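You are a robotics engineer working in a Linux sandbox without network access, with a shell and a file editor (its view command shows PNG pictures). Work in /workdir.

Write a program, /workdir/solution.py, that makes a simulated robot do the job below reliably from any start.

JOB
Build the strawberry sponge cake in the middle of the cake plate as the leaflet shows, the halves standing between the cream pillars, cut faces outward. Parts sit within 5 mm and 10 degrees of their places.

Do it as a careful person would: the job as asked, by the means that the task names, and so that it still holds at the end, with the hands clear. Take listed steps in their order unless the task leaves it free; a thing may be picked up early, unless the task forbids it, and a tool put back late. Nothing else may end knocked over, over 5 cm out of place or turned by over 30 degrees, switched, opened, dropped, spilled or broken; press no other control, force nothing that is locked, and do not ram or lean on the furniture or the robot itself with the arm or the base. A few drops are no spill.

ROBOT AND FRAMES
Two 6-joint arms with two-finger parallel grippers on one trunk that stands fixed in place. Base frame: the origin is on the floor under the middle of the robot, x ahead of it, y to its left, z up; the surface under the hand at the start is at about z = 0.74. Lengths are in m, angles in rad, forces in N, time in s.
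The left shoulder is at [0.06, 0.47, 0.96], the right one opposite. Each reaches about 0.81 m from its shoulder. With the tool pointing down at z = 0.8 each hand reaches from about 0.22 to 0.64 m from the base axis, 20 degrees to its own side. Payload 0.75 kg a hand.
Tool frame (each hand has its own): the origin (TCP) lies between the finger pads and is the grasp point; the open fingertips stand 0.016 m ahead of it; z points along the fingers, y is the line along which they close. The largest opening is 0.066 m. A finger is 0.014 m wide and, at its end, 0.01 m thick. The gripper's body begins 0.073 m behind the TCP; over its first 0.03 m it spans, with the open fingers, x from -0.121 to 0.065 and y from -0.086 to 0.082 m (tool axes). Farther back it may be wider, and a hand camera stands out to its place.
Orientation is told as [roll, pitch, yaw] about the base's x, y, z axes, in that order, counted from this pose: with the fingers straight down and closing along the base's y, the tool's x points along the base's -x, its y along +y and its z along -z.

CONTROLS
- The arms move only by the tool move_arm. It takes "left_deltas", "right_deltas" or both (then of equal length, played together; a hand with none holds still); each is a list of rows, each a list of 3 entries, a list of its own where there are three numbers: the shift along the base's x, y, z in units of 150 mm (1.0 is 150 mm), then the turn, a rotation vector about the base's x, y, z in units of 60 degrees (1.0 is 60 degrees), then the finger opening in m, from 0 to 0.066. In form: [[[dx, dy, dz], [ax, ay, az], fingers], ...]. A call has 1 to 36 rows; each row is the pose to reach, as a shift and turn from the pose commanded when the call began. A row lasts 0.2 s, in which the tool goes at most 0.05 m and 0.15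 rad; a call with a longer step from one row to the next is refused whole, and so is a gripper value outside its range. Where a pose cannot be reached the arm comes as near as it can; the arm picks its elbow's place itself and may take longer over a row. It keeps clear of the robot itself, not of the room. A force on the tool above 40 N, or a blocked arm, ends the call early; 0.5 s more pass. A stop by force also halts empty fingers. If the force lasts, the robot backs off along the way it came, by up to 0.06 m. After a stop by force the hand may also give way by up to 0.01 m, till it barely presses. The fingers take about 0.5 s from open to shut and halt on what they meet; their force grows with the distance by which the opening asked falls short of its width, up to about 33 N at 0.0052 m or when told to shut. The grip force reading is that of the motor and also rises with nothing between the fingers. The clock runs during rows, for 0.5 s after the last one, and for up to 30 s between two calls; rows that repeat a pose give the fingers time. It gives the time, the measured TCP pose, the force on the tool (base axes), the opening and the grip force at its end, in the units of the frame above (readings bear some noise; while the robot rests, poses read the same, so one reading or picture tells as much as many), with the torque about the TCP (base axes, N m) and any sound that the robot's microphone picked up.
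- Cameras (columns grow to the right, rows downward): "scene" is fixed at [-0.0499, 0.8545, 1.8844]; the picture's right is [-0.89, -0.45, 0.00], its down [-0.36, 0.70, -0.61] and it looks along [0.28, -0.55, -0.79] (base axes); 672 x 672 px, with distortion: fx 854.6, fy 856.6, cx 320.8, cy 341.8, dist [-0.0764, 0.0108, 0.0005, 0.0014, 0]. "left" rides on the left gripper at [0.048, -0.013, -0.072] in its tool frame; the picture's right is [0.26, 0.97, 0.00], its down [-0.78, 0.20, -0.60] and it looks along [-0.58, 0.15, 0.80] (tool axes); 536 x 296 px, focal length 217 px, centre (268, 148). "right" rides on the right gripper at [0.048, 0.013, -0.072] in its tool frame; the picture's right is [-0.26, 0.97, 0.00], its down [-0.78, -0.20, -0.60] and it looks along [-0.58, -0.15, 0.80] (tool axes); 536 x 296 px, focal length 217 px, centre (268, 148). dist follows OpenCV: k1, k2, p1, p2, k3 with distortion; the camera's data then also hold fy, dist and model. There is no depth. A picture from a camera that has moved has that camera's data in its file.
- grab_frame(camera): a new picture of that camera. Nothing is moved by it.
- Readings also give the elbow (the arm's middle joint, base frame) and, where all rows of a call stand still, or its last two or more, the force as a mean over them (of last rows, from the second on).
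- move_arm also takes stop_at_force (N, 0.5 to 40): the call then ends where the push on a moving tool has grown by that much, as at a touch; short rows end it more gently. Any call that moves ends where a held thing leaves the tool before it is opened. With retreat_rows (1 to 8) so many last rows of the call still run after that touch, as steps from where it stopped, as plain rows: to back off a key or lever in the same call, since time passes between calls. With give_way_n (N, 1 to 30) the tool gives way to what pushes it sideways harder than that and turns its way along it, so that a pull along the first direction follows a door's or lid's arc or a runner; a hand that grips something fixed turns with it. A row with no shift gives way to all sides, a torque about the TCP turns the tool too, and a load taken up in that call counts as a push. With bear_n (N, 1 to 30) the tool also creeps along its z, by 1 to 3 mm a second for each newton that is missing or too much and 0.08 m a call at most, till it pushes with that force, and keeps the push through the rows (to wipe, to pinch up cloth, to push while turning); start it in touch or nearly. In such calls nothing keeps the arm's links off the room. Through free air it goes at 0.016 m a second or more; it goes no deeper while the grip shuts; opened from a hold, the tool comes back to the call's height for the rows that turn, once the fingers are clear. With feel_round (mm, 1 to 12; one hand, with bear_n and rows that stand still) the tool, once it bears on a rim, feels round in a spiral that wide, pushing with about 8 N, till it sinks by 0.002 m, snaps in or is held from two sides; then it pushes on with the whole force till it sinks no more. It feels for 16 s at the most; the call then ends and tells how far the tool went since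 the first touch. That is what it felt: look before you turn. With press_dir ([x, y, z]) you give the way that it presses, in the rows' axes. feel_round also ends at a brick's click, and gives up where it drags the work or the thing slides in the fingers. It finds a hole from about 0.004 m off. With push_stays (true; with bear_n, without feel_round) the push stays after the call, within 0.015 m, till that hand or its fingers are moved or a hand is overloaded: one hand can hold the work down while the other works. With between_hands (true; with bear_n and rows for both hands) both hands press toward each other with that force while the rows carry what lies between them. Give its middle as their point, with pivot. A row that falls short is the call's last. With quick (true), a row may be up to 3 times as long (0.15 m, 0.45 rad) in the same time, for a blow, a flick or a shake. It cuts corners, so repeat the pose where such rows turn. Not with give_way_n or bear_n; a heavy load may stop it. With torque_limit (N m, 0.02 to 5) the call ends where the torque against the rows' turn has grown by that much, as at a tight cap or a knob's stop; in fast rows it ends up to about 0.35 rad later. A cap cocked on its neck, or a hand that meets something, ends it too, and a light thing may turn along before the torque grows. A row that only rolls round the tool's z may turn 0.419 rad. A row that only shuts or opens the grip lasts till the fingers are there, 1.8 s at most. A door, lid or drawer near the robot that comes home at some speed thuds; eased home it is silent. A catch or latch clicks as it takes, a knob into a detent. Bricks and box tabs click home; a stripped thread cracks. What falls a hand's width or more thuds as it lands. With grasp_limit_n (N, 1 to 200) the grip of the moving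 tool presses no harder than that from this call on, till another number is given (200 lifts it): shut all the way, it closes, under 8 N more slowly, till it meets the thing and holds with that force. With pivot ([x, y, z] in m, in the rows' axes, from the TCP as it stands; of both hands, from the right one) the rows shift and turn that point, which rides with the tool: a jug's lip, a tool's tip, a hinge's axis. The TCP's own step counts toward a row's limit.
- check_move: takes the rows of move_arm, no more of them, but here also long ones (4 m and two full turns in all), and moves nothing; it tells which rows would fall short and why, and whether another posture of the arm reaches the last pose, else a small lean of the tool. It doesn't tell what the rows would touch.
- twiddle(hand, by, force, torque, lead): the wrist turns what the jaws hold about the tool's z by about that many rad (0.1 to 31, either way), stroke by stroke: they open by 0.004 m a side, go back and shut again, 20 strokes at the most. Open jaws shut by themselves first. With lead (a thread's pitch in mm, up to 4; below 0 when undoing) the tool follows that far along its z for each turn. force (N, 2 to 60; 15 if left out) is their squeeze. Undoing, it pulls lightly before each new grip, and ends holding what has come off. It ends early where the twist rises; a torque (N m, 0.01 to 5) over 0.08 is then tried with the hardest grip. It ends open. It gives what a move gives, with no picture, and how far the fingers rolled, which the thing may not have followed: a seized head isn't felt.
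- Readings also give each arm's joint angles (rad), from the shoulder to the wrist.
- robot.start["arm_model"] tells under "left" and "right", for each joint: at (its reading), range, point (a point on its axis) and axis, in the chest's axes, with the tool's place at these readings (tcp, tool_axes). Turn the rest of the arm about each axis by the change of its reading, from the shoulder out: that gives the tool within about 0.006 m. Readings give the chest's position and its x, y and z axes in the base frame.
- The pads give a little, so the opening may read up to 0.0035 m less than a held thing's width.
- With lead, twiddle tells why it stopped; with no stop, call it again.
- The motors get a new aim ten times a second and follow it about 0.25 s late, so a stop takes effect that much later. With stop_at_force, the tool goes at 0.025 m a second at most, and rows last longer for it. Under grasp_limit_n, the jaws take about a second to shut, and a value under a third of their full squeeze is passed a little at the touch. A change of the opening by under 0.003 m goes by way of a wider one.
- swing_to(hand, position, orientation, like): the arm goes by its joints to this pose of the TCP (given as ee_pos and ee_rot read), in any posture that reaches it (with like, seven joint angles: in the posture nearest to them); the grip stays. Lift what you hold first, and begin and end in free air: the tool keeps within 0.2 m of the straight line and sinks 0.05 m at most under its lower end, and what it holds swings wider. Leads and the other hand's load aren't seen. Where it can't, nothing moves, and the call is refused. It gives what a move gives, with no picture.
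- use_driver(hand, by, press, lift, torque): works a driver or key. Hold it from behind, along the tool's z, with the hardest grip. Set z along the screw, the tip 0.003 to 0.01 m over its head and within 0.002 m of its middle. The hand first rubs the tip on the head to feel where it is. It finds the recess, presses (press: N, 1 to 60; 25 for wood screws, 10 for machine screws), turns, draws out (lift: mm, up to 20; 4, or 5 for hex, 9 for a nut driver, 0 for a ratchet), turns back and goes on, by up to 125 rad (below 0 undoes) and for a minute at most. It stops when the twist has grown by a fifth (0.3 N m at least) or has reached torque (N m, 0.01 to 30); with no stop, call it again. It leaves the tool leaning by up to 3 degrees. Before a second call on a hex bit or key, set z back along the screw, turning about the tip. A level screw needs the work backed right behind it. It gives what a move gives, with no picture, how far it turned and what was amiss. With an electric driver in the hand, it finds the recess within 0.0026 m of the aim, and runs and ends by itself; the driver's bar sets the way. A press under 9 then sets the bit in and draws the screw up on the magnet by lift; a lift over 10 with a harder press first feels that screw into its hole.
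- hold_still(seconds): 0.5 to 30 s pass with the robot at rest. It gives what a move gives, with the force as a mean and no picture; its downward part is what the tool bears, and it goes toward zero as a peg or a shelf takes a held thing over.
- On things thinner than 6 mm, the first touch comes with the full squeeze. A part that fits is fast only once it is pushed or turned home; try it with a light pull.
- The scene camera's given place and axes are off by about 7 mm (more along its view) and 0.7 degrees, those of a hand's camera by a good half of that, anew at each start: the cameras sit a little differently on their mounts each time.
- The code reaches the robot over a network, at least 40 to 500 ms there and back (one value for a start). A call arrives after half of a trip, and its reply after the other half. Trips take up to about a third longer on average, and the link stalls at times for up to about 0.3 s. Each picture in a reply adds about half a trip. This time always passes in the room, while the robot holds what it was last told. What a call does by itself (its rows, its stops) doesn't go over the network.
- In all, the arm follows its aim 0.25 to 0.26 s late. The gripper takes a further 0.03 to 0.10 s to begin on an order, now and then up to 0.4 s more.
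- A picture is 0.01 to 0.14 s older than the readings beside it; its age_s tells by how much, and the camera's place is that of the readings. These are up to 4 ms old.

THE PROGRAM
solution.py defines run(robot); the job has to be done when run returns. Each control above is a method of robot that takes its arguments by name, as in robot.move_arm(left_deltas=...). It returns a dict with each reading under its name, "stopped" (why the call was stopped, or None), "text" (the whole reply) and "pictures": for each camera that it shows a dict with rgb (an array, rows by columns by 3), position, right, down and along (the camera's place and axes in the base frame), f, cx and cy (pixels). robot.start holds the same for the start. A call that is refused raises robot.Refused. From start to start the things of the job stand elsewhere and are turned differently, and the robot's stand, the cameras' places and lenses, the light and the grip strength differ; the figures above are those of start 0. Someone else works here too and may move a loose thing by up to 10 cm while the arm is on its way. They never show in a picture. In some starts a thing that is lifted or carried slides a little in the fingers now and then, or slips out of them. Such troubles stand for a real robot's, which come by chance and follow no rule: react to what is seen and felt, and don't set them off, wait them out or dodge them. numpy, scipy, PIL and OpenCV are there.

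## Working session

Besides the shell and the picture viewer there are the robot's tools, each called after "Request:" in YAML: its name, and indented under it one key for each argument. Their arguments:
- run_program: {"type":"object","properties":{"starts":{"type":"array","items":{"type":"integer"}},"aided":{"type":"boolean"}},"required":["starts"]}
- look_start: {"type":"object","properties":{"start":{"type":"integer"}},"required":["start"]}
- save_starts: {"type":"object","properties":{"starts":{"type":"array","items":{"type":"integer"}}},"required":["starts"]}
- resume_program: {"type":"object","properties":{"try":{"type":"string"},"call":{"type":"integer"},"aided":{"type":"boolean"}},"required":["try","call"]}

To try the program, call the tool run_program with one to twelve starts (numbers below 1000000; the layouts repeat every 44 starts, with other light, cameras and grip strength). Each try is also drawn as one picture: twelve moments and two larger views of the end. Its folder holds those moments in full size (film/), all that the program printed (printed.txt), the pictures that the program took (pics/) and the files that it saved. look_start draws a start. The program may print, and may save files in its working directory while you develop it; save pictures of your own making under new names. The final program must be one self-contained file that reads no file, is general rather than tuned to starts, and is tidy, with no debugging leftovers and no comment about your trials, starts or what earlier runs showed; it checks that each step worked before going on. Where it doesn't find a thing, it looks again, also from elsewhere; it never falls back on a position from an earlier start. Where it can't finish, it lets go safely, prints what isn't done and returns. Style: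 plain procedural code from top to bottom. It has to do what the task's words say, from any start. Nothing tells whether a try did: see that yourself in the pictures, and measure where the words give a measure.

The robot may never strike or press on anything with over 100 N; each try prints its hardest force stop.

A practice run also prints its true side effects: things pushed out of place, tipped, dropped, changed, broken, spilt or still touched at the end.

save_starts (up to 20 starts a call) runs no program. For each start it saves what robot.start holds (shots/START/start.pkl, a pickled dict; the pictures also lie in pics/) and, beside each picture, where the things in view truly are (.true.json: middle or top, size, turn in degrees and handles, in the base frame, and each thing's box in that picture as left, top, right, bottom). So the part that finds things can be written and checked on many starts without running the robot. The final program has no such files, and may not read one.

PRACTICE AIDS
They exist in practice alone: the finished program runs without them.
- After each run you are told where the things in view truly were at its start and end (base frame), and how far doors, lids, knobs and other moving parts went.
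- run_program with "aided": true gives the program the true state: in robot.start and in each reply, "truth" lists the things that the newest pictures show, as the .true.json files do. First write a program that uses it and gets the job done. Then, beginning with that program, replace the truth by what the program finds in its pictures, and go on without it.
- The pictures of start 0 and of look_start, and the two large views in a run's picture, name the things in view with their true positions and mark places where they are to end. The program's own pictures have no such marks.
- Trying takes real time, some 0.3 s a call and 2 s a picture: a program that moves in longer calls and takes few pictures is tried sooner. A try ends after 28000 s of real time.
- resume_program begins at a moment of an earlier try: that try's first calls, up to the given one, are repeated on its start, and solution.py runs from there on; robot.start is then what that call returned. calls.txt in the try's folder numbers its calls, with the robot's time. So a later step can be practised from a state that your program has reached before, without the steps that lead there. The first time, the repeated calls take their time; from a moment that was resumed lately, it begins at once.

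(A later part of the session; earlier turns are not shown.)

```bash
cd /workdir; cat src/50_parts.py src/55_look.py src/57_find.py
```

```text
# ---------------------------------------------------------------- small parts, trays and leaflet

def search(score, p, R, spread, rounds=10):
    """Breeds the poses (p, R) toward the best score(p, R, coarseness); returns the best one and its score."""
    for k in range(rounds):
        coarseness = 0.72 ** k
        best = np.repeat(np.argsort(-score(p, R, coarseness))[:max(4, 20 - 3 * k)], max(6, 2 * k))
        moves = dice.normal(size=(len(best), 6)) * spread * coarseness
        moves[np.r_[True, np.diff(best) != 0]] = 0
        p, R = p[best] + moves[:, :3], rotation(moves[:, 3:]) @ R[best]
    scores = score(p, R, 0.0)
    return p[scores.argmax()], R[scores.argmax()], scores.max()


def outline(view, points, count=32):
    """Evenly spaced pixels on the outline of each convex body, and the outward normals there."""
    pixels = project(view, points)
    compass = outward(np.arange(24) * np.pi / 12)[:, :2]
    corners = np.take_along_axis(pixels, (compass @ np.swapaxes(pixels, 1, 2)).argmax(-1)[..., None], 1)
    sides = np.roll(corners, -1, 1) - corners
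    ends = np.cumsum(length(sides), 1)
    marks = ends[:, -1:] * (np.arange(count) + 0.5) / count
    rows, side = np.arange(len(points))[:, None], (ends[:, None] < marks[..., None]).sum(-1)
    along = unit(sides[rows, side])
    return corners[rows, side] + sides[rows, side] - along * (ends[rows, side] - marks)[..., None], along[..., ::-1] * (1, -1)


def contrast(view, colour, points, coarseness):
    """How much more of the colour lies inside each body's outline than outside it, point by point."""
    pixels, normals = outline(view, points)
    width = 1.2 + 0.004 * coarseness * view.f / length(points[0, 0] - view.p)
    inside, outside = (np.clip(sample(view, colour, pixels + k * width * normals), 0, 0.8) for k in (-1, 1))
    return np.tanh(2 * (inside - outside))


def floor_under(p, for_sponge=False):
    """The height of what lies under these points; a sponge rests on the other's pillars."""
    floor = np.full(p.shape[:-1], TABLE)
    for tray in world.trays:
        floor = np.where(over_rim(tray, p) < 0, TRAY_FLOOR, floor)
    for thing in world.things:
        if thing.kind in ("plate", "pedestal") or "sponge" in thing.kind:
            shape = KINDS[thing.kind].posts
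            top = thing.p[2] + (shape[:, 2].max() if for_sponge else shape[0, 2])
            floor = np.where(length((p - thing.p)[..., :2]) < shape[0, 3], np.maximum(floor, top), floor)
    return floor


def match(kind, views, p, R, coarseness=0.0, stuck=False):
    """How well the pictures show a part with its middle at each of these poses; of a stuck one, only the head shows."""
    return np.mean([average(contrast(view, colour, place(p, R, points - middle(kind)), coarseness), -1, doubt=4)
                    for view in views for colour, points in KINDS[kind].bodies[:1 if stuck else 2]], 0)


def shows(views, thing):
    """Whether the core of a small part has its colour in all these pictures."""
    colour, points = KINDS[thing.kind].bodies[0]
    core = place(centre(thing), thing.R, 0.65 * (points - middle(thing.kind)))
    strengths = [colour_at(view, colour, core) for view in views]
    return all((strength > 0.5).sum() >= 0.7 * np.isfinite(strength).sum() for strength in strengths)


def fit_part(kind, views, near, doubt, way, yaw=0.0, yaw_doubt=np.pi):
    """The pose of a part with its middle near a point; way is "standing", "lying" or "stuck" upright in a hole."""
    points = hull(kind) - middle(kind)

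    def above_floor(p, R):
        return p[..., 2] + (R[..., 2, :] @ points.T).min(-1) - floor_under(p)

    def rest(p, R):
        return p - above_floor(p, R)[..., None] * UP if way == "standing" else p

    def score(p, R, coarseness):
        afloat = np.maximum(0, np.abs(above_floor(p, R)) - 0.005) * (way == "lying")
        return match(kind, views, rest(p, R), R, coarseness, way == "stuck") - 20 * afloat

    count = 600 if way == "lying" else 200
    free = np.array([1, 1, way != "standing", way == "lying", way == "lying", 1])
    R = Rotation.random(count, dice).as_matrix() if way == "lying" else turn(2, yaw + yaw_doubt * dice.uniform(-1, 1, count))
    p = near + dice.normal(size=(count, 3)) * free[:3] * doubt
    if way == "lying":
        p -= above_floor(p, R)[:, None] * UP
    p, R, best = search(score, p, R, free * ([0.003] * 3 + [0.3] * 3), 12 if way == "lying" else 10)
    p = rest(p, R)
    if KINDS[kind].spins > 1:
        R = turn(2, bearing(R[:, 2])) @ turn(1, np.arccos(min(1, R[2, 2])))
    thing = new_thing(kind, p - R @ middle(kind), R)
    thing.score = best
    return thing


def unhidden(view, points):
    """Whether points can be seen past the sponges and what may stand on them; on a sponge, past its pillars and hub."""
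    bulk = np.reshape([(*sponge.p[:2], 0.08, posts_of(sponge)[:, 3].max()) for sponge in sponges()], (-1, 4))
    seen, aboard = in_sight(view.p, points, bulk), (length(points[:, None, :2] - bulk[:, :2]) < 0.08).any(1)
    seen[aboard] = in_sight(view.p, points[aboard], np.vstack([posts_of(sponge) for sponge in sponges()]))
    return seen


def colour_spots(views, colour, height):
    """Points at a height over the table where all pictures agree on a strong colour, the largest spots first."""
    grid = ground_grid(np.array([world.back - 0.21, 0, 0]), (0.21, 0.72), 0.003)
    grid[..., 2] = floor_under(grid) + height
    votes = []
    for view in views:
        strength = np.clip((colour_at(view, colour, grid) - 0.25) / 0.3, 0, 1)
        strength[length(grid - view.p) > 0.6] = np.nan
        seen = np.isfinite(strength)
        strength[seen] = np.where(unhidden(view, grid[seen]), strength[seen], np.nan)
        votes.append(strength)
    agreed = (average(votes, doubt=0.45) > 0.72) & (grid[..., 0] > world.front - 0.01)
    size = cv2.GaussianBlur(agreed.astype(np.float32), (0, 0), 2)
    spots = []
    while size.max() > 0.2:
        spots.append(best_of(grid, size)[0])
        size[length((grid - spots[-1])[..., :2]) < 0.024] = 0
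    return spots


def best_views(views, point, count):
    """The nearest pictures that show the point."""
    ring = point + 0.015 * outward(np.arange(6) * SIXTH)
    shown = [view for view in views
             if (np.isfinite(colour_at(view, "red", ring)) & unhidden(view, ring)).mean() > 0.8]
    return sorted(shown, key=lambda view: length(view.p - point))[:count]


def find_tray(views, near, reach):
    along = np.linspace(-0.85, 0.85, 14)[:, None]
    normals = np.repeat(outward(np.arange(4) * np.pi / 2), len(along), 0)
    rim = (normals + np.tile(along, (4, 1)) * np.cross(UP, normals)) * np.r_[TRAY_HALF, 0]
    p = ground_grid(np.r_[near[:2], TRAY_RIM - 0.002], reach, 0.01).reshape(-1, 3)
    p, R, score = search(lambda p, R, coarseness: border_score(views, place(p, R, rim), place(0 * p, R, normals), coarseness),
                         p, turn(2, np.zeros(len(p))), np.array([0.008, 0.008, 0, 0, 0, 0.03]))
    return Record(p=p, R=R, score=score)


def find_wood_end(views, start, direction):
    """The x at which the table's wood ends, going from start ahead (1) or back (-1)."""
    grid = ground_grid(np.r_[start[:2] + (0.2 * direction, 0), TABLE], (0.2, 0.12), 0.004)
    wood = np.median(average([colour_at(view, "wood", grid) for view in views]), 1)[::direction]
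    steps = gaussian_filter1d(wood, 1.5, order=1)
    return grid[::direction, 0, 0][np.argmax(steps < 0.5 * steps.min()) + 1]


# ---------------------------------------------------------------- looking

def viewpoints(hand, target, distance, aims, without):
    """Free hand poses that put the target at one of the aims in the picture, the lines of view, and how hidden it is."""
    shift, axes = world.arm[hand].mount
    heading, tilt, aim = (a.ravel() for a in np.meshgrid(np.arange(-180, 180, 20), np.arange(-30, 61, 15), range(len(aims))))
    R = attitude(np.radians(heading), np.radians(tilt))
    gaze = unit(np.c_[np.array(aims) * (SIDE[hand], 1), np.ones(len(aims))]) @ axes.T
    line = (R @ gaze[aim, :, None])[..., 0]
    eye = target - distance * line
    p = eye - R @ shift
    good = reachable(hand, p, R) & (line[:, 2] < -0.45) & (p[:, 2] > (TABLE if world.trays else ABOVE_ALL))
    good[good] = hand_room(hand, p[good], R[good]) > 0.025
    spots = target + 0.01 * np.vstack([np.eye(3), -np.eye(3)[:2]])
    hidden = 1 - in_sight(eye[good, None], spots, posts(without)).mean(-1)
    return p[good], R[good], line[good], hidden


def look(hand, target, distance, aims, steepness, without=None, count=2):
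    """Takes pictures of the target from different sides, with as little travel as may be."""
    use(hand)
    stretches = np.array([1, 1.3, 1.7, 2.2])
    options = [viewpoints(hand, target, distance * stretch, aims, without) for stretch in stretches]
    p, R, line, hidden = (np.concatenate(column) for column in zip(*options))
    if not len(p):
        raise Unfinished("the %s hand cannot look at %s" % (hand, target.round(2)))
    farther = np.repeat(stretches, [len(option[0]) for option in options])
    views = []
    for _ in range(count):
        cost = (0.6 * np.abs(inverse(hand, p, R) - joints(hand)).max(-1) + 2.5 * np.abs(line[:, 2] + steepness)
                + 15 * np.maximum(0, -line[:, 2] - steepness - 0.07) + 3 * hidden + 2 * farther + 0.2 * dice.random(len(p)))
        for view in views:
            cost += 10 * np.maximum(0, 0.55 - length(line - unit(target - view.p)))
        travel(hand, p[cost.argmin()], R[cost.argmin()])
        views.append(snap(hand))
    return views


def look_across(view, target):
    """The other hand's picture of what a hand holds, taken across the line of that hand's own view."""
    other, body = HANDS[view.hand == "left"], new_thing("hand", *tool(view.hand))
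    world.things.append(body)
    try:
        options = [viewpoints(other, target, distance, CLOSE_AIMS + CAKE_AIMS, body) for distance in (0.19, 0.23, 0.27, 0.32)]
        p, R, line, hidden = (np.concatenate(column) for column in zip(*options))
        if not len(p):
            return []
        best = np.argmin(3 * (line @ unit(target - view.p)) ** 2 - 4 * line[:, 2] + 8 * length(p - target) + 3 * hidden
                         + 0.6 * np.abs(inverse(other, p, R) - joints(other)).max(-1))
        world.arm[other].parked = False
        travel(other, p[best], R[best])
        views = [snap(other)]
        use(view.hand)
        return views
    finally:
        forget(body)


def look_all_round(hand, target, count):
    """Takes pictures of the target in postures that differ as much as may be."""
    use(hand)
    options = [viewpoints(hand, target, distance, WIDE_AIMS, None) for distance in (0.19, 0.25, 0.31)]
    p, R, _, _ = (np.concatenate(column) for column in zip(*options))
    q = inverse(hand, p, R)
    spread = q * (2, 1, 1, 1, 1, 0.6)
    chosen = [int(np.argmin(length(p - target) + np.abs(q[:, 5])))] if len(p) else []
    while 0 < len(chosen) < count:
        gaps = length(spread[:, None] - spread[chosen]).min(1)
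        chosen.append(int(np.argmax(np.where(np.abs(q[:, 5]) < 2.2, gaps, 0))))
    views = []
    for k in sorted(chosen, key=lambda k: q[k, 5]):
        travel(hand, p[k], R[k])
        views.append(snap(hand))
    return views


def overview(hand, askew=0.0):
    """Pictures of this hand's side of the table, from high up; askew turns the hand for a fresh look."""
    use(hand)
    fingers(hand, WIDEST)
    views = []
    for x, y, heading, tilt in OVERVIEW:
        travel(hand, np.array([x, y * SIDE[hand], 1.02]), attitude(np.radians(heading * SIDE[hand]) + askew, np.radians(tilt)))
        views.append(snap(hand))
    return views


# ---------------------------------------------------------------- knowing where things are

def the(kind):
    return known(kind)[0]


def calibrate(views, near):
    """Finds each arm's errors from the plate's rings in pictures from many sides."""
    sightings = []
    for view in views:
        seen, score = find_plate([view], near)
        if score > 0.003:
            sightings.append(trace(view, seen, 6))
    log("calibrate", near, [sum(s.view.hand == hand for s in sightings) for hand in HANDS])
    if min(sum(s.view.hand == hand for s in sightings) for hand in HANDS) < 4:
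        raise Lost("the plate")
    plate = new_thing("plate", np.median([s.thing.p for s in sightings], 0))
    for sighting in sightings:
        sighting.thing = plate
    adjust(sightings, 20, HANDS)
    adjust(sightings, 2, HANDS)
    adjust([trace(view, plate, 4) for view in views], 1, HANDS)
    return plate


def look_at_sponge(hand, p, without):
    use(hand)
    fingers(hand, WIDEST)
    return look(hand, p + 0.015 * UP, 0.24, CAKE_AIMS, 0.7, without)


def survey(askew):
    """Finds the plate, the sponges and the trays, and calibrates both arms on them; returns the pictures."""
    usual = {hand: np.array([0.58, 0.32 * SIDE[hand], PEDESTAL]) for hand in HANDS}
    world.things, world.trays = [], []
    views = overview("left", askew) + overview("right", askew)
    plate = spot_plate(views, np.array([0.5, 0.0]), 0.24)
    for hand, kind in SPONGES.items():
        sponge, score = find_sponge(kind, [view for view in views if view.hand == hand], usual[hand], 0.18)
        if score < 0.015:
            raise Lost("the " + kind)
        world.things.append(sponge)
    world.back = min(sponge.p[0] for sponge in world.things) + 0.09
    for hand, kind in SPONGES.items():
        views += look_all_round(hand, plate, 5) + look_at_sponge(hand, the(kind).p, the(kind))
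    world.things = [calibrate(views, plate)]
    for hand, kind in SPONGES.items():
        own = [view for view in views if view.hand == hand]
        world.things.append(find_sponge(kind, own, usual[hand], 0.18)[0])
        find_yaw(own[-2:], the(kind))
    for reach in (5, 3, 2):
        counts = adjust([trace(view, thing, reach) for view in views for thing in world.things], reach / 4, HANDS)
    log("survey", counts.reshape(len(views), -1).T, [np.degrees(world.arm[h].errors[:6]) for h in HANDS])
    if counts.reshape(len(views), -1).sum(0).min() < 60:
        raise Lost("the plate or a sponge")
    for hand, kind in SPONGES.items():
        sponge = the(kind)
        tray = find_tray([view for view in views if length(view.p - sponge.p) < 0.5], sponge.p - (0.075, 0, 0), 0.04)
        world.trays.append(tray)
        for fixture, x, y in (("pedestal", 0.075, 0), ("holder", -0.026, -0.099 * SIDE[hand])):
            world.things.append(new_thing(fixture, np.r_[(tray.p + tray.R @ (x, y, 0))[:2], TRAY_FLOOR]))
    between = np.mean([tray.p for tray in world.trays], 0)
    world.back, world.front = find_wood_end(views, between, 1), find_wood_end(views, between, -1)
    return views


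def layers():
    """The plate and the sponges that lie on it, from the bottom up."""
    plate = the("plate")
    return [plate] + [sponge for sponge in sponges() if length((sponge.p - plate.p)[:2]) < 0.065 and not sponge.fallen]


def on_cake(thing):
    return length((centre(thing) - layers()[-1].p)[:2]) < 0.08 and centre(thing)[2] > PLATE_TOP + 0.03


def riders(layer):
    """The small parts that a sponge bears."""
    shifts = [(thing, centre(thing) - layer.p) for thing in world.things if thing.kind in SMALL and "sponge" in layer.kind]
    return [thing for thing, shift in shifts if length(shift[:2]) < 0.08 and 0.03 < shift[2] < 0.09]


def missing(kind):
    return KINDS[kind].count - len(known(kind))


def add_parts(views, spots, kinds, way):
    """Takes the spots that look most like a missing part for such parts."""
    fits = [(fit_part(kind, best_views(views, spot, 3), spot, 0.004, way), spot)
            for spot in spots if best_views(views, spot, 1) for kind in kinds if missing(kind) and vacant(spot, kind)]
    for part, spot in sorted(fits, key=lambda fit: -fit[0].score):
        enough = KINDS[part.kind].sure * (0.65 if on_cake(part) or part.kind == "rose" else 1)
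        if way == "stuck":
            enough = 0.25 if length((centre(part) - spot)[:2]) < 0.01 else np.inf
        DEV.fits.append((part.kind, way, part.score, centre(part), missing(part.kind), vacant(centre(part), part.kind)))
        if missing(part.kind) and part.score > enough and vacant(centre(part), part.kind):
            world.things.append(part)


def vacant(p, kind):
    """Whether no known small part of this kind's colour is at a point."""
    alike = [thing for thing in world.things if thing.kind in SMALL and (thing.kind == "pick") == (kind == "pick")]
    return all(length(p - centre(thing)) > (0.03 if thing.kind == "rose" else 0.021) for thing in alike)


def take_stock(views):
    """Drops the loose small parts that the pictures do not bear out, and finds the missing ones."""
    for thing in [thing for thing in world.things if thing.kind in SMALL and not on_cake(thing)]:
        shown = best_views(views, centre(thing), 3)
        if not shows(shown, thing) and match(thing.kind, shown, centre(thing)[None], thing.R[None], 0.5)[0] < 0.15:
            forget(thing)
    add_parts(views, [holder.p + 0.0775 * UP for holder in known("holder")], ("pick",), "stuck")
    for kind in ("pick", "rose") if len(layers()) == 3 else ():
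        add_parts(views, [centre(places(kind)[0])], (kind,), "stuck")
    red = colour_spots(views, "red", 0.014)
    add_parts(views, red, ("half", "berry"), "standing")
    add_parts(views, red, ("rose", "half", "berry"), "lying")
    add_parts(views, colour_spots(views, "green", 0.008), ("pick",), "lying")


def search_table(kind):
    """Looks over the whole table, from new sides each time, till all parts of this kind are known."""
    for _ in range(4):
        if not missing(kind):
            return
        hands, askew = sorted(HANDS, key=lambda hand: world.arm[hand].parked), dice.uniform(-0.6, 0.6)
        views = [view for hand in hands for view in overview(hand, askew)]
        views += sight(hands[-1], layers())
        take_stock(views)
        log("stock", [missing(k) for k in SMALL])
    if missing(kind):
        raise Unfinished("a %s cannot be found" % kind)


def fit_round(views, stack):
    """Fits a stack of round things to the pictures; tells whether enough of the circles at its foot and top were found."""
    for reach in (7, 4, 2):
        if "sponge" in stack[-1].kind:
            find_yaw(views, stack[-1])
        counts = adjust([trace(view, thing, reach) for thing in stack for view in views], reach / 4)
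    log("counts", counts)
    counts = counts.reshape(len(stack), -1).sum(1)
    return counts[0] >= 12 and counts[-1] >= 36


def take_along(group, before, after):
    """Moves the records of things that stand on one that has moved."""
    motion = after.R @ before.R.T
    for rider in group:
        rider.p, rider.R = after.p + motion @ (rider.p - before.p), motion @ rider.R


def settle(sponge):
    """Takes a fallen sponge for sound again if it lies level; the halves that it may have struck must be seen anew."""
    if sponge.kind == "nested sponge" and length((sponge.p - the("pillared sponge").p)[:2]) < 0.2:
        for half in known("half"):
            half.seen_by = None
    forget(sponge)
    floor = floor_under(sponge.p, for_sponge=True)
    world.things.append(sponge)
    if sponge.R[2, 2] > 0.995 and abs(sponge.p[2] - floor) < 0.0035:
        sponge.p, sponge.R, sponge.fallen = np.r_[sponge.p[:2], floor], turn(2, bearing(sponge.R[:, 0])), False


def sight(hand, stack):
    """Measures the plate with its sponges, or one sponge, afresh; looks farther round if it has moved or fallen."""
    before, borne = [new_thing(layer.kind, layer.p, layer.R) for layer in stack], [riders(layer) for layer in stack]
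    for attempt in range(5):
        views = look_at_sponge(hand, stack[-1].p, stack[-1])
        if fit_round(views, stack):
            break
        views += overview(hand, dice.uniform(-0.6, 0.6)) if attempt else []
        for layer in stack:
            forget(layer)
        for layer, old in zip(stack, before):
            layer.fallen = stack[0].kind != "plate"
            if layer.kind == "plate":
                found, _ = find_plate(views, spot_plate(views, old.p, 0.13))
            else:
                found, _ = find_sponge(layer.kind, views, old.p, 0.24 if layer.fallen else 0.13, 0.2 * layer.fallen)
            layer.p, layer.R = found.p, found.R @ turn(2, bearing(old.R[:, 0]))
            world.things.append(layer)
    else:
        raise Unfinished("the %s cannot be found" % stack[-1].kind)
    log("sight", hand, [(t.kind[:3], (t.p - b.p)[:2] * 1e3, round(np.degrees(bearing(t.R[:, 0])), 1)) for t, b in zip(stack, before)])
    if stack[0].fallen:
        log("FALLEN", stack[0].p * 1e3, "tilt %.1f" % np.degrees(np.arccos(min(1, stack[0].R[2, 2]))))
        settle(stack[0])
    for layer, old, group in zip(stack, before, borne):
        take_along(group, old, layer)
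        layer.seen_by = hand
    return views


def examine(hand, thing):
    """Measures a small part in two close pictures."""
    kind, near, shape = thing.kind, centre(thing), KINDS[thing.kind]
    use(hand)
    if kind == "rose":
        fingers(hand, WIDEST)
    views = look(hand, near, 0.15, WIDE_AIMS if kind == "rose" else CLOSE_AIMS, 0.95, thing)
    upright, way = thing.R[2, 2] > 0.98, "stuck" if shape.sunk else "standing"
    found = fit_part(kind, views, near, 0.004, way if upright else "lying")
    if upright and kind == "half" and on_cake(thing):
        unturned = fit_part(kind, views, near, 0.003, way, bearing(thing.R[:, 0]), 0.3)
        log("unturned %.2f %.2f" % (unturned.score, found.score))
        found = unturned if unturned.score > found.score - 0.08 else found
    if upright and shape.sunk and length((centre(found) - near)[:2]) > 0.01:
        found.score = 0.0
    if found.score < shape.sure + 0.1:
        other = fit_part(kind, views, near, 0.008, "lying" if upright or shape.sunk else way)
        log("other", "%.2f %.2f" % (found.score, other.score), other.R[2, 2])
        if other.score > found.score + 0.08 and (other.R[2, 2] < 0.85 or not upright):
            found = other
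    log("examine", hand, kind, "%.2f" % found.score, (centre(found) - near) * 1e3, "tilt %.0f" % np.degrees(np.arccos(min(1, found.R[2, 2]))))
    forget(thing)
    if not vacant(centre(found), kind) or not (found.score > 0.65 * shape.sure or found.score > 0.1 and shows(views, found)):
        raise Lost("a %s is not where it was" % kind)
    thing.p, thing.R, thing.seen_by, thing.views = found.p, found.R, hand, views
    world.things.append(thing)


def measure(hand, thing):
    if thing.kind in SMALL:
        examine(hand, thing)
    else:
        sight(hand, layers() if any(thing is layer for layer in layers()) else [thing])
```

```bash
cd /workdir; cat src/60_plan.py src/70_carry.py
```

```text
# ---------------------------------------------------------------- planning

def tool_poses(kind, p, R):
    """The tool's pose for each pose of the part, each hold and each spin."""
    shape = KINDS[kind]
    spun = (R[:, None] @ turn(2, np.arange(shape.spins) * 2 * np.pi / shape.spins))[:, None]
    shift, axes = np.array([hold.p for hold in shape.holds]), np.array([hold.R for hold in shape.holds])
    return p[:, None, None] + (spun @ shift[:, None, :, None])[..., 0], spun @ axes[:, None]


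def effort(hand, p, R):
    """How awkward these tool poses are; infinite where the arm cannot take them."""
    cost = np.full(p.shape[:-1], np.inf)
    good = (np.abs(R[..., 2, 1]) < 0.6) & (R[..., 2, 2] < -0.25) & (extension(hand, p, R) < REACH)
    good[good] = reachable(hand, p[good], R[good]) & reachable(hand, p[good] + HOVER * UP, R[good])
    p, R = p[good], R[good]
    _, _, _, roll, pitch, spin = inverse(hand, p, R).T
    tilt = np.arccos(-R[:, 2, 2].clip(-1, 1))
    cost[good] = (tilt ** 2 + 25 * np.maximum(0, tilt - 1.05) ** 2 + 10 * R[:, 2, 1] ** 2 + 0.04 * spin ** 2 + 0.1 * roll ** 2
                  + 3 * np.maximum(0, 0.45 - pitch) + (np.maximum(0, extension(hand, p, R) - 0.56) / 0.03) ** 2)
    return cost


def tightness(room):
    """What it costs to grip with so little room round the hand."""
    return np.where(room > -0.007, 0.005 / np.clip(room, 0.001, 0.01) - 0.5 + 5000 * np.maximum(0, 0.001 - room), np.inf)


def pose_costs(hand, p, R, grip, obstacles):
    """The effort of gripping at these tool poses, with the room round the hand and earlier mishaps counted in."""
    cost = effort(hand, p, R)
    good = np.isfinite(cost)
    cost[good] += tightness(grip_room(hand, p[good], R[good], grip, obstacles))
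    for spot, axes in world.blocked:
        cost += 8 * ((length(p - spot) < 0.02) & ((R * axes).sum((-1, -2)) > 2.8))
    return cost


def grip_costs(kind, p, R, without):
    """The cost of each hand, hold and spin for a part at one pose."""
    holds = KINDS[kind].holds
    tool_p, tool_R = (poses[0] for poses in tool_poses(kind, p[None], R[None]))
    widths = np.array([hold.width for hold in holds])
    costs = np.zeros((len(HANDS),) + tool_p.shape[:2])
    for hand, first in product(HANDS, np.unique(widths, return_index=True)[1]):
        alike = widths == widths[first]
        costs[HANDS.index(hand), alike] = pose_costs(hand, tool_p[alike], tool_R[alike], holds[first], posts(without))
    if "sponge" in kind:
        own_p, own_R = (poses[0, :, 0] for poses in tool_poses(kind, UP[None], np.eye(3)[None]))
        costs += tightness(grip_room("left", own_p, own_R, holds[0], np.delete(posts_of(new_thing(kind, UP)), 1, 0)))[:, None]
    return costs + np.array([hold.cost for hold in holds])[:, None]


def free_spots(thing):
    """Points on the table and the trays with room for a small part, the roomiest first."""
    sides = sorted(tray.p[1] for tray in world.trays)
    low, high = np.array([world.front + 0.02, sides[0] - TRAY_HALF[1], 0]), np.array([world.back - 0.015, sides[1] + TRAY_HALF[1], 0])
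    grid = ground_grid((low + high) / 2, (high - low)[:2] / 2, 0.01).reshape(-1, 3)
    room = np.minimum(grid - low, high - grid)[:, :2].min(-1)
    grid[:, 2] = floor_under(grid)
    for tray in world.trays:
        room = np.minimum(room, np.abs(over_rim(tray, grid)) + 0.005)
    for x, y, radius, _ in posts(thing):
        room = np.minimum(room, length(grid[:, :2] - (x, y)) - radius)
    room -= length(hull(thing.kind) - middle(thing.kind)).max() + 0.003
    spots = []
    while room.max() > 0:
        spots.append(grid[room.argmax()])
        room[length(grid - spots[-1]) < 0.045] = 0
    return np.reshape(spots, (-1, 3))


def resting_places(thing):
    """Poses in which a small part can be put down for a new grip."""
    kind, spots = thing.kind, free_spots(thing)
    tilts = list(turn(1, KINDS[kind].rests)) + [thing.R] * bool(thing.R[2, 2] < 0.9 and not KINDS[kind].sunk)
    yaws = np.arange(1 if kind == "berry" and len(tilts) == 1 else 12) * np.pi / 6
    R = np.vstack([turn(2, yaws) @ tilt for tilt in tilts])
    feet = -R @ middle(kind) - (R[:, 2] @ (hull(kind) - middle(kind)).T).min(-1)[:, None] * UP
    return (spots[:, None] + feet).reshape(-1, 3), np.tile(R, (len(spots), 1, 1))


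def near_places(goal):
    """Places beside a sponge's own where it stands firm, so that one hand can pass it to the other."""
    shifts = np.vstack([reach * outward(np.arange(12) * np.pi / 6) for reach in (0.012, 0.022)])
    return goal.p + shifts, np.tile(goal.R, (len(shifts), 1, 1))


def cost_to_go(spots, goal):
    """What is left to pay from each resting place, and with the part in hand by each hold."""
    in_hand = goal
    for _ in range(3):
        resting = (spots + in_hand).min(1) + HOP_COST
        in_hand = np.minimum(goal, (spots + resting[:, None]).min(0, initial=np.inf))
    return resting, in_hand


def plan(things, goals):
    """The next hop toward filling the goals: the part, the hand, the hold, and where it is put down."""
    kind = things[0].kind
    sources = np.array([grip_costs(kind, thing.p, thing.R, thing).min(-1).ravel() for thing in things])
    ends = [grip_costs(kind, goal.p, goal.R, min(things, key=lambda t: length(t.p - goal.p))).min(-1).ravel() for goal in goals]
    p, R = resting_places(min(things, key=lambda thing: thing.R[2, 2])) if kind in SMALL else near_places(goals[0])
    tool_p, tool_R = tool_poses(kind, p, R)
    spots = np.hstack([effort(hand, tool_p, tool_R).min(-1) + [hold.cost for hold in KINDS[kind].holds] for hand in HANDS])
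    checked = set()
    while True:
        ways = [cost_to_go(spots, end) for end in ends]
        totals = np.array([(sources + in_hand).min(1) for _, in_hand in ways])
        pairs = zip(*linear_sum_assignment(np.minimum(totals, 100)))
        g, t = min(pairs, key=lambda pair: totals[pair])
        if np.isinf(totals[g, t]):
            return Record(thing=things[t], cost=np.inf)
        resting, in_hand = ways[g]
        option = (sources[t] + in_hand).argmin()
        hand, hold = divmod(option, len(KINDS[kind].holds))
        hop = Record(thing=things[t], hand=HANDS[hand], hold=hold, goal=goals[g], cost=totals[g, t], turns=None, grip=None)
        if ends[g][option] <= in_hand[option]:
            hop.end = goals[g]
            return hop
        spot = (spots[:, option] + resting).argmin()
        if spot in checked:
            hop.end = new_thing(kind, p[spot], R[spot])
            return hop
        checked.add(spot)
        spots[spot] = grip_costs(kind, p[spot], R[spot], things[t]).min(-1).ravel()


def fetch(thing):
    """A hop that brings a small part nearer, held anyhow, for when no proper hold gets at it."""
    headings, tilts = np.radians(np.meshgrid(np.arange(0, 360, 10), STEEP[STEEP >= 0]))
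    R, here = attitude(headings, tilts), centre(thing)
    width = 2 * length((KINDS[thing.kind].bodies[0][1] - middle(thing.kind))[:, :2]).max() - 0.008
    grip, spots, options = Record(width=width, opening=min(WIDEST, width + 0.016), play=0.8 * width), free_spots(thing), []
    remote = 20 * np.maximum(0, np.min([length((spots - SHOULDER[hand])[:, :2]) for hand in HANDS], 0) - 0.55)
    for hand, pinch in product(HANDS, PINCH + width * np.array([0, 0.2])):
        taking = (pose_costs(hand, here - pinch * R[..., 2], R, grip, posts(thing))
                  + 3 * (R[..., 1] @ thing.R[:, 2]) ** 2 + 3 * (pinch > PINCH))
        for k in np.argsort(remote + 9 * (length((spots - SHOULDER[hand])[:, :2]) > 0.66), kind="stable")[:6]:
            there = spots[k] + (here[2] - floor_under(here)) * UP
            leaving = pose_costs(hand, there - pinch * R[..., 2], R, grip, posts(thing)) + remote[k]
            swing = wrap(headings[:, None] - headings[..., None])
            costs = taking[..., None] + leaving[:, None] + 0.3 * np.abs(swing)
            best = np.unravel_index(costs.argmin(), costs.shape)
            options.append((costs[best], hand, pinch, R[best[:2]], there, turn(2, swing[best])))
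    if not options:
        return Record(thing=thing, cost=np.inf)
    cost, hand, pinch, R, there, swing = min(options, key=lambda option: option[0])
    grip.p, grip.R = middle(thing.kind) - pinch * thing.R.T @ R[:, 2], thing.R.T @ R
    end = new_thing(thing.kind, there + swing @ (thing.p - here), swing @ thing.R)
    return Record(thing=thing, hand=hand, grip=grip, end=end, goal=None, cost=cost + 4 * HOP_COST, turns=None)


# ---------------------------------------------------------------- carrying

def choose_spins(hop):
    """Fixes the tool's pose in the part's frame, and the very pose in which the part is put down."""
    thing, end, shape = hop.thing, hop.end, KINDS[hop.thing.kind]
    hand, hold = HANDS.index(hop.hand), shape.holds[hop.hold]
    here, there = (grip_costs(thing.kind, pose.p, pose.R, thing)[hand, hop.hold] for pose in (thing, end))
    spins = turn(2, np.arange(shape.spins) * 2 * np.pi / shape.spins)
    swing = np.arccos(np.clip((np.einsum("aij,bij->ab", thing.R @ spins, end.R @ spins) - 1) / 2, -1, 1))
    costs = here[:, None] + there + 0.3 * swing
    first, last = np.unravel_index(costs.argmin(), costs.shape)
    if hop.turns is not None:
        first, last = hop.turns
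    hop.grip = Record(p=spins[first] @ hold.p, R=spins[first] @ hold.R, width=hold.width, opening=hold.opening, play=0.005)
    hop.end = new_thing(thing.kind, end.p, end.R @ spins[last] @ spins[first].T)


def gripped(pose, grip):
    return pose.p + pose.R @ grip.p, pose.R @ grip.R


def lower(hand, p, R, heights):
    """Comes down to a pose in stages, correcting the aim on the way, till something is in the way; returns the miss."""
    for height in heights[:-1]:
        miss = glide(hand, p + height * UP, R, gain=0.7)
        DEV.stages.append(miss * 1e3)
        if miss[2] < -0.014:
            return miss - height * UP
    return glide(hand, p + heights[-1] * UP, R, step=0.006)


def confirm_part(view, thing):
    """Tells from a close picture whether a small part has stayed, and refines its place."""
    kind, views, stuck = thing.kind, thing.views + [view], KINDS[thing.kind].sunk and thing.R[2, 2] > 0.98
    spread = np.array([0.001, 0.001, 0, 0, 0, 0.05 * (kind == "half")])
    p, R, _ = search(lambda p, R, coarseness: match(kind, views, p, R, 0, stuck), centre(thing)[None], thing.R[None], spread, 5)
    log("confirm %.2f" % match(kind, [view], p[None], R[None], 0, stuck)[0], (p - centre(thing)) * 1e3, "%.1f" % np.degrees(length(turn_between(thing.R, R))))
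    thing.p, thing.R = p - R @ middle(kind), R
    return match(kind, [view], p[None], R[None], 0, stuck)[0] > 0.4 * KINDS[kind].sure


def confirm_sponge(view, sponge):
    """Tells from a close picture whether a sponge has stayed, going by the dark hole in its hub."""
    feet = sponge.p + ground_grid(np.zeros(3), 0.003, 0.0015).reshape(-1, 3)
    top = KINDS[sponge.kind].posts[1, 2]
    hole, hub = (colour_at(view, "dark", place(feet, sponge.R, lathe([(radius, top)]))) for radius in (0.0045, 0.011))
    log("confirm %.3f" % np.clip(np.nan_to_num(hole - hub), -0.2, 0.2).mean(-1).max())
    return np.clip(np.nan_to_num(hole - hub), -0.2, 0.2).mean(-1).max() > 0.14


def check_stem(hop):
    """Measures with both cameras how a part with a stem sits in the fingers; tells whether it can be stuck in so."""
    hand, grip, kind = hop.hand, hop.grip, hop.thing.kind
    views, (tool_p, tool_R) = [snap(hand)], tool(hand)
    R0 = tool_R @ grip.R.T
    p0, spread = tool_p + R0 @ (middle(kind) - grip.p), np.array([0.0015] * 3 + [0.08] * 3)
    views += look_across(views[0], p0 - 0.5 * R0 @ middle(kind))

    def score(p, R, coarseness):
        unlikely = (length(p - p0) / 0.003) ** 2 + (length(turn_between(R0, R)) / 0.15) ** 2
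        return match(kind, views, p, R, coarseness) - 0.015 * np.log1p(unlikely)

    moves = dice.normal(size=(600, 6)) * spread * dice.uniform(0, 3, (600, 1))
    p, R, best = search(score, p0 + moves[:, :3], rotation(moves[:, 3:]) @ R0, spread, 12)
    log("stem %.2f" % best, "was %.2f" % match(kind, views, p0[None], R0[None])[0], len(views), "head", (p - p0) * 1e3 @ tool_R, "turn", np.degrees(turn_between(R0, R)) @ tool_R, "tip", (p - p0 - (R - R0) @ middle(kind)) * 1e3)
    DEV.held(p0, R0, p, R)
    if best > 0.5 * KINDS[kind].sure:
        grip.p, grip.R = middle(kind) + R.T @ (tool_p - p), R.T @ tool_R
        world.arm[hand].load = (hull(kind) - grip.p) @ grip.R
    p, R = gripped(hop.end, grip)
    return reachable(hand, p, R) and grip_room(hand, p[None], R[None], grip, posts())[0] > -0.008


def let_go(hop, rise):
    arm = world.arm[hop.hand]
    arm.hop, arm.load = None, np.zeros((0, 3))
    fingers(hop.hand, hop.grip.opening)
    p, R = tool(hop.hand)
    glide(hop.hand, p + rise * UP, R)


def leave(thing, p, R, fallen=False):
    """Notes where a part has been left, with whatever it bears."""
    borne = riders(thing)
    take_along(borne, thing, new_thing(thing.kind, p, R))
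    for rider in borne:
        rider.seen_by = None
    thing.p, thing.R, thing.seen_by, thing.fallen = p, R, None, fallen
    world.things.append(thing)


def lay_aside(hop):
    """Lowers a part that cannot go to its place: a small one on to a free spot, a sponge on to what is under it."""
    hand, (p, R) = hop.hand, tool(hop.hand)
    points = np.vstack([world.arm[hand].load, finger(gap(hand), 1), finger(gap(hand), -1)])
    if hop.thing.kind in SMALL:
        attitudes = np.vstack([turn(2, np.arange(12) * np.pi / 6) @ axes for axes in (R, FINGERS_DOWN)])
        spots = free_spots(hop.thing)[:, None] + (HOVER - (attitudes[:, 2] @ points.T).min(-1))[:, None] * UP
        attitudes = np.broadcast_to(attitudes, spots.shape + (3,))
        costs = pose_costs(hand, spots - (HOVER - 0.002) * UP, attitudes, hop.grip, posts())
        costs += 2 * length(spots - p) + 3 * (np.arange(24) >= 12)
        if np.isfinite(costs).any():
            with suppress(Lost):
                travel(hand, best_of(spots, -costs)[0], best_of(attitudes, -costs)[0])
    p, R = tool(hand)
    glide(hand, np.r_[p[:2], floor_under(p, hop.thing.kind not in SMALL) - (points @ R[2]).min()], R)


def empty_hands():
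    """Ends a carry that has gone wrong, with the part put down and the hand clear of it."""
    for hand, arm in world.arm.items():
        hop, arm.hop = arm.hop, None
        if hop:
            if len(arm.load) and gap(hand) > 0.003:
                lay_aside(hop)
            p, R = tool(hand)
            R = R @ hop.grip.R.T
            p = p - R @ hop.grip.p
            let_go(hop, 2 * HOVER)
            if hop.thing.kind not in SMALL:
                leave(hop.thing, np.r_[p[:2], floor_under(p, for_sponge=True)], turn(2, bearing(R[:, 0])), True)


def pick_up(hop, rise):
    hand, thing, grip, arm = hop.hand, hop.thing, hop.grip, world.arm[hop.hand]
    use(hand)
    fingers(hand, grip.opening)
    p, R = gripped(thing, grip)
    travel(hand, p + HOVER * UP, R)
    thing.seen_by = None
    if not (confirm_part if thing.kind in SMALL else confirm_sponge)(snap(hand), thing):
        raise Lost("the %s has moved" % thing.kind)
    p, R = gripped(thing, grip)
    miss = lower(hand, p, R, (0.028, 0.012, 0.0))
    log("grasp", hand, thing.kind, "miss", miss * 1e3, "tilt %.0f" % np.degrees(np.arccos(min(1, -R[2, 2]))), "h %.0f" % (grip.p[2] * 1e3), *DEV.stages[-2:])
    if length(miss) > 0.008:
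        world.blocked.append((p, R))
        glide(hand, p + 2 * HOVER * UP, R)
        raise Lost("the fingers cannot get round the " + thing.kind)
    forget(thing)
    arm.hop = hop
    fingers(hand, 0.0, grasp_limit_n=12 if thing.kind in SMALL else 200)
    grip.p = grip.p - thing.R.T @ (miss - R[:, 1] * (miss @ R[:, 1]))
    arm.load = (hull(thing.kind) - grip.p) @ grip.R
    DEV.gap = gap(hand)
    glide(hand, p + rise * UP, R, gain=0.7)


def put_down(hop, heights):
    """Lowers the part and lets it go, unless something stops it short; tells whether it is down."""
    hand, (p, R) = hop.hand, gripped(hop.end, hop.grip)
    miss = lower(hand, p, R, heights)
    log("put", "miss", miss * 1e3, "gap %.1f %.1f" % (DEV.gap * 1e3, gap(hand) * 1e3), "tilt %.0f" % np.degrees(np.arccos(min(1, -R[2, 2]))), *DEV.stages[-3:])
    if miss[2] < (-0.011 if hop.thing.kind in SMALL else -0.02):
        glide(hand, p + (heights[0] + 0.012) * UP, R)
        return False
    let_go(hop, HOVER)
    leave(hop.thing, hop.end.p, hop.end.R)
    return True


def carry(hop):
    """Takes a part from where it is to the end of the hop."""
    if hop.grip is None:
        choose_spins(hop)
    thing, hand, sunk = hop.thing, hop.hand, KINDS[hop.thing.kind].sunk
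    if thing.kind not in SMALL and not thing.fallen and length(hop.end.p - thing.p) < 0.07:
        pick_up(hop, 0.016)
        p, R = gripped(hop.end, hop.grip)
        glide(hand, p + 0.012 * UP, R, gain=0.7)
        if put_down(hop, (0.008, 0.004, -0.002)):
            return
    else:
        pick_up(hop, HOVER + sunk * (thing.R[2, 2] > 0.98))
        sunk *= hop.end.R[2, 2] > 0.98
        DEV.tag += " held"
        for _ in range(3 if sunk else 1):
            p, R = gripped(hop.end, hop.grip)
            travel(hand, p + (sunk + HOVER) * UP, R)
            if sunk and not check_stem(hop):
                break
            if put_down(hop, (sunk + 0.028, sunk + 0.012, sunk + 0.005, -0.0015)):
                return
    layers()[-1].seen_by = None
    raise Lost("the %s does not go into its place" % thing.kind)
```

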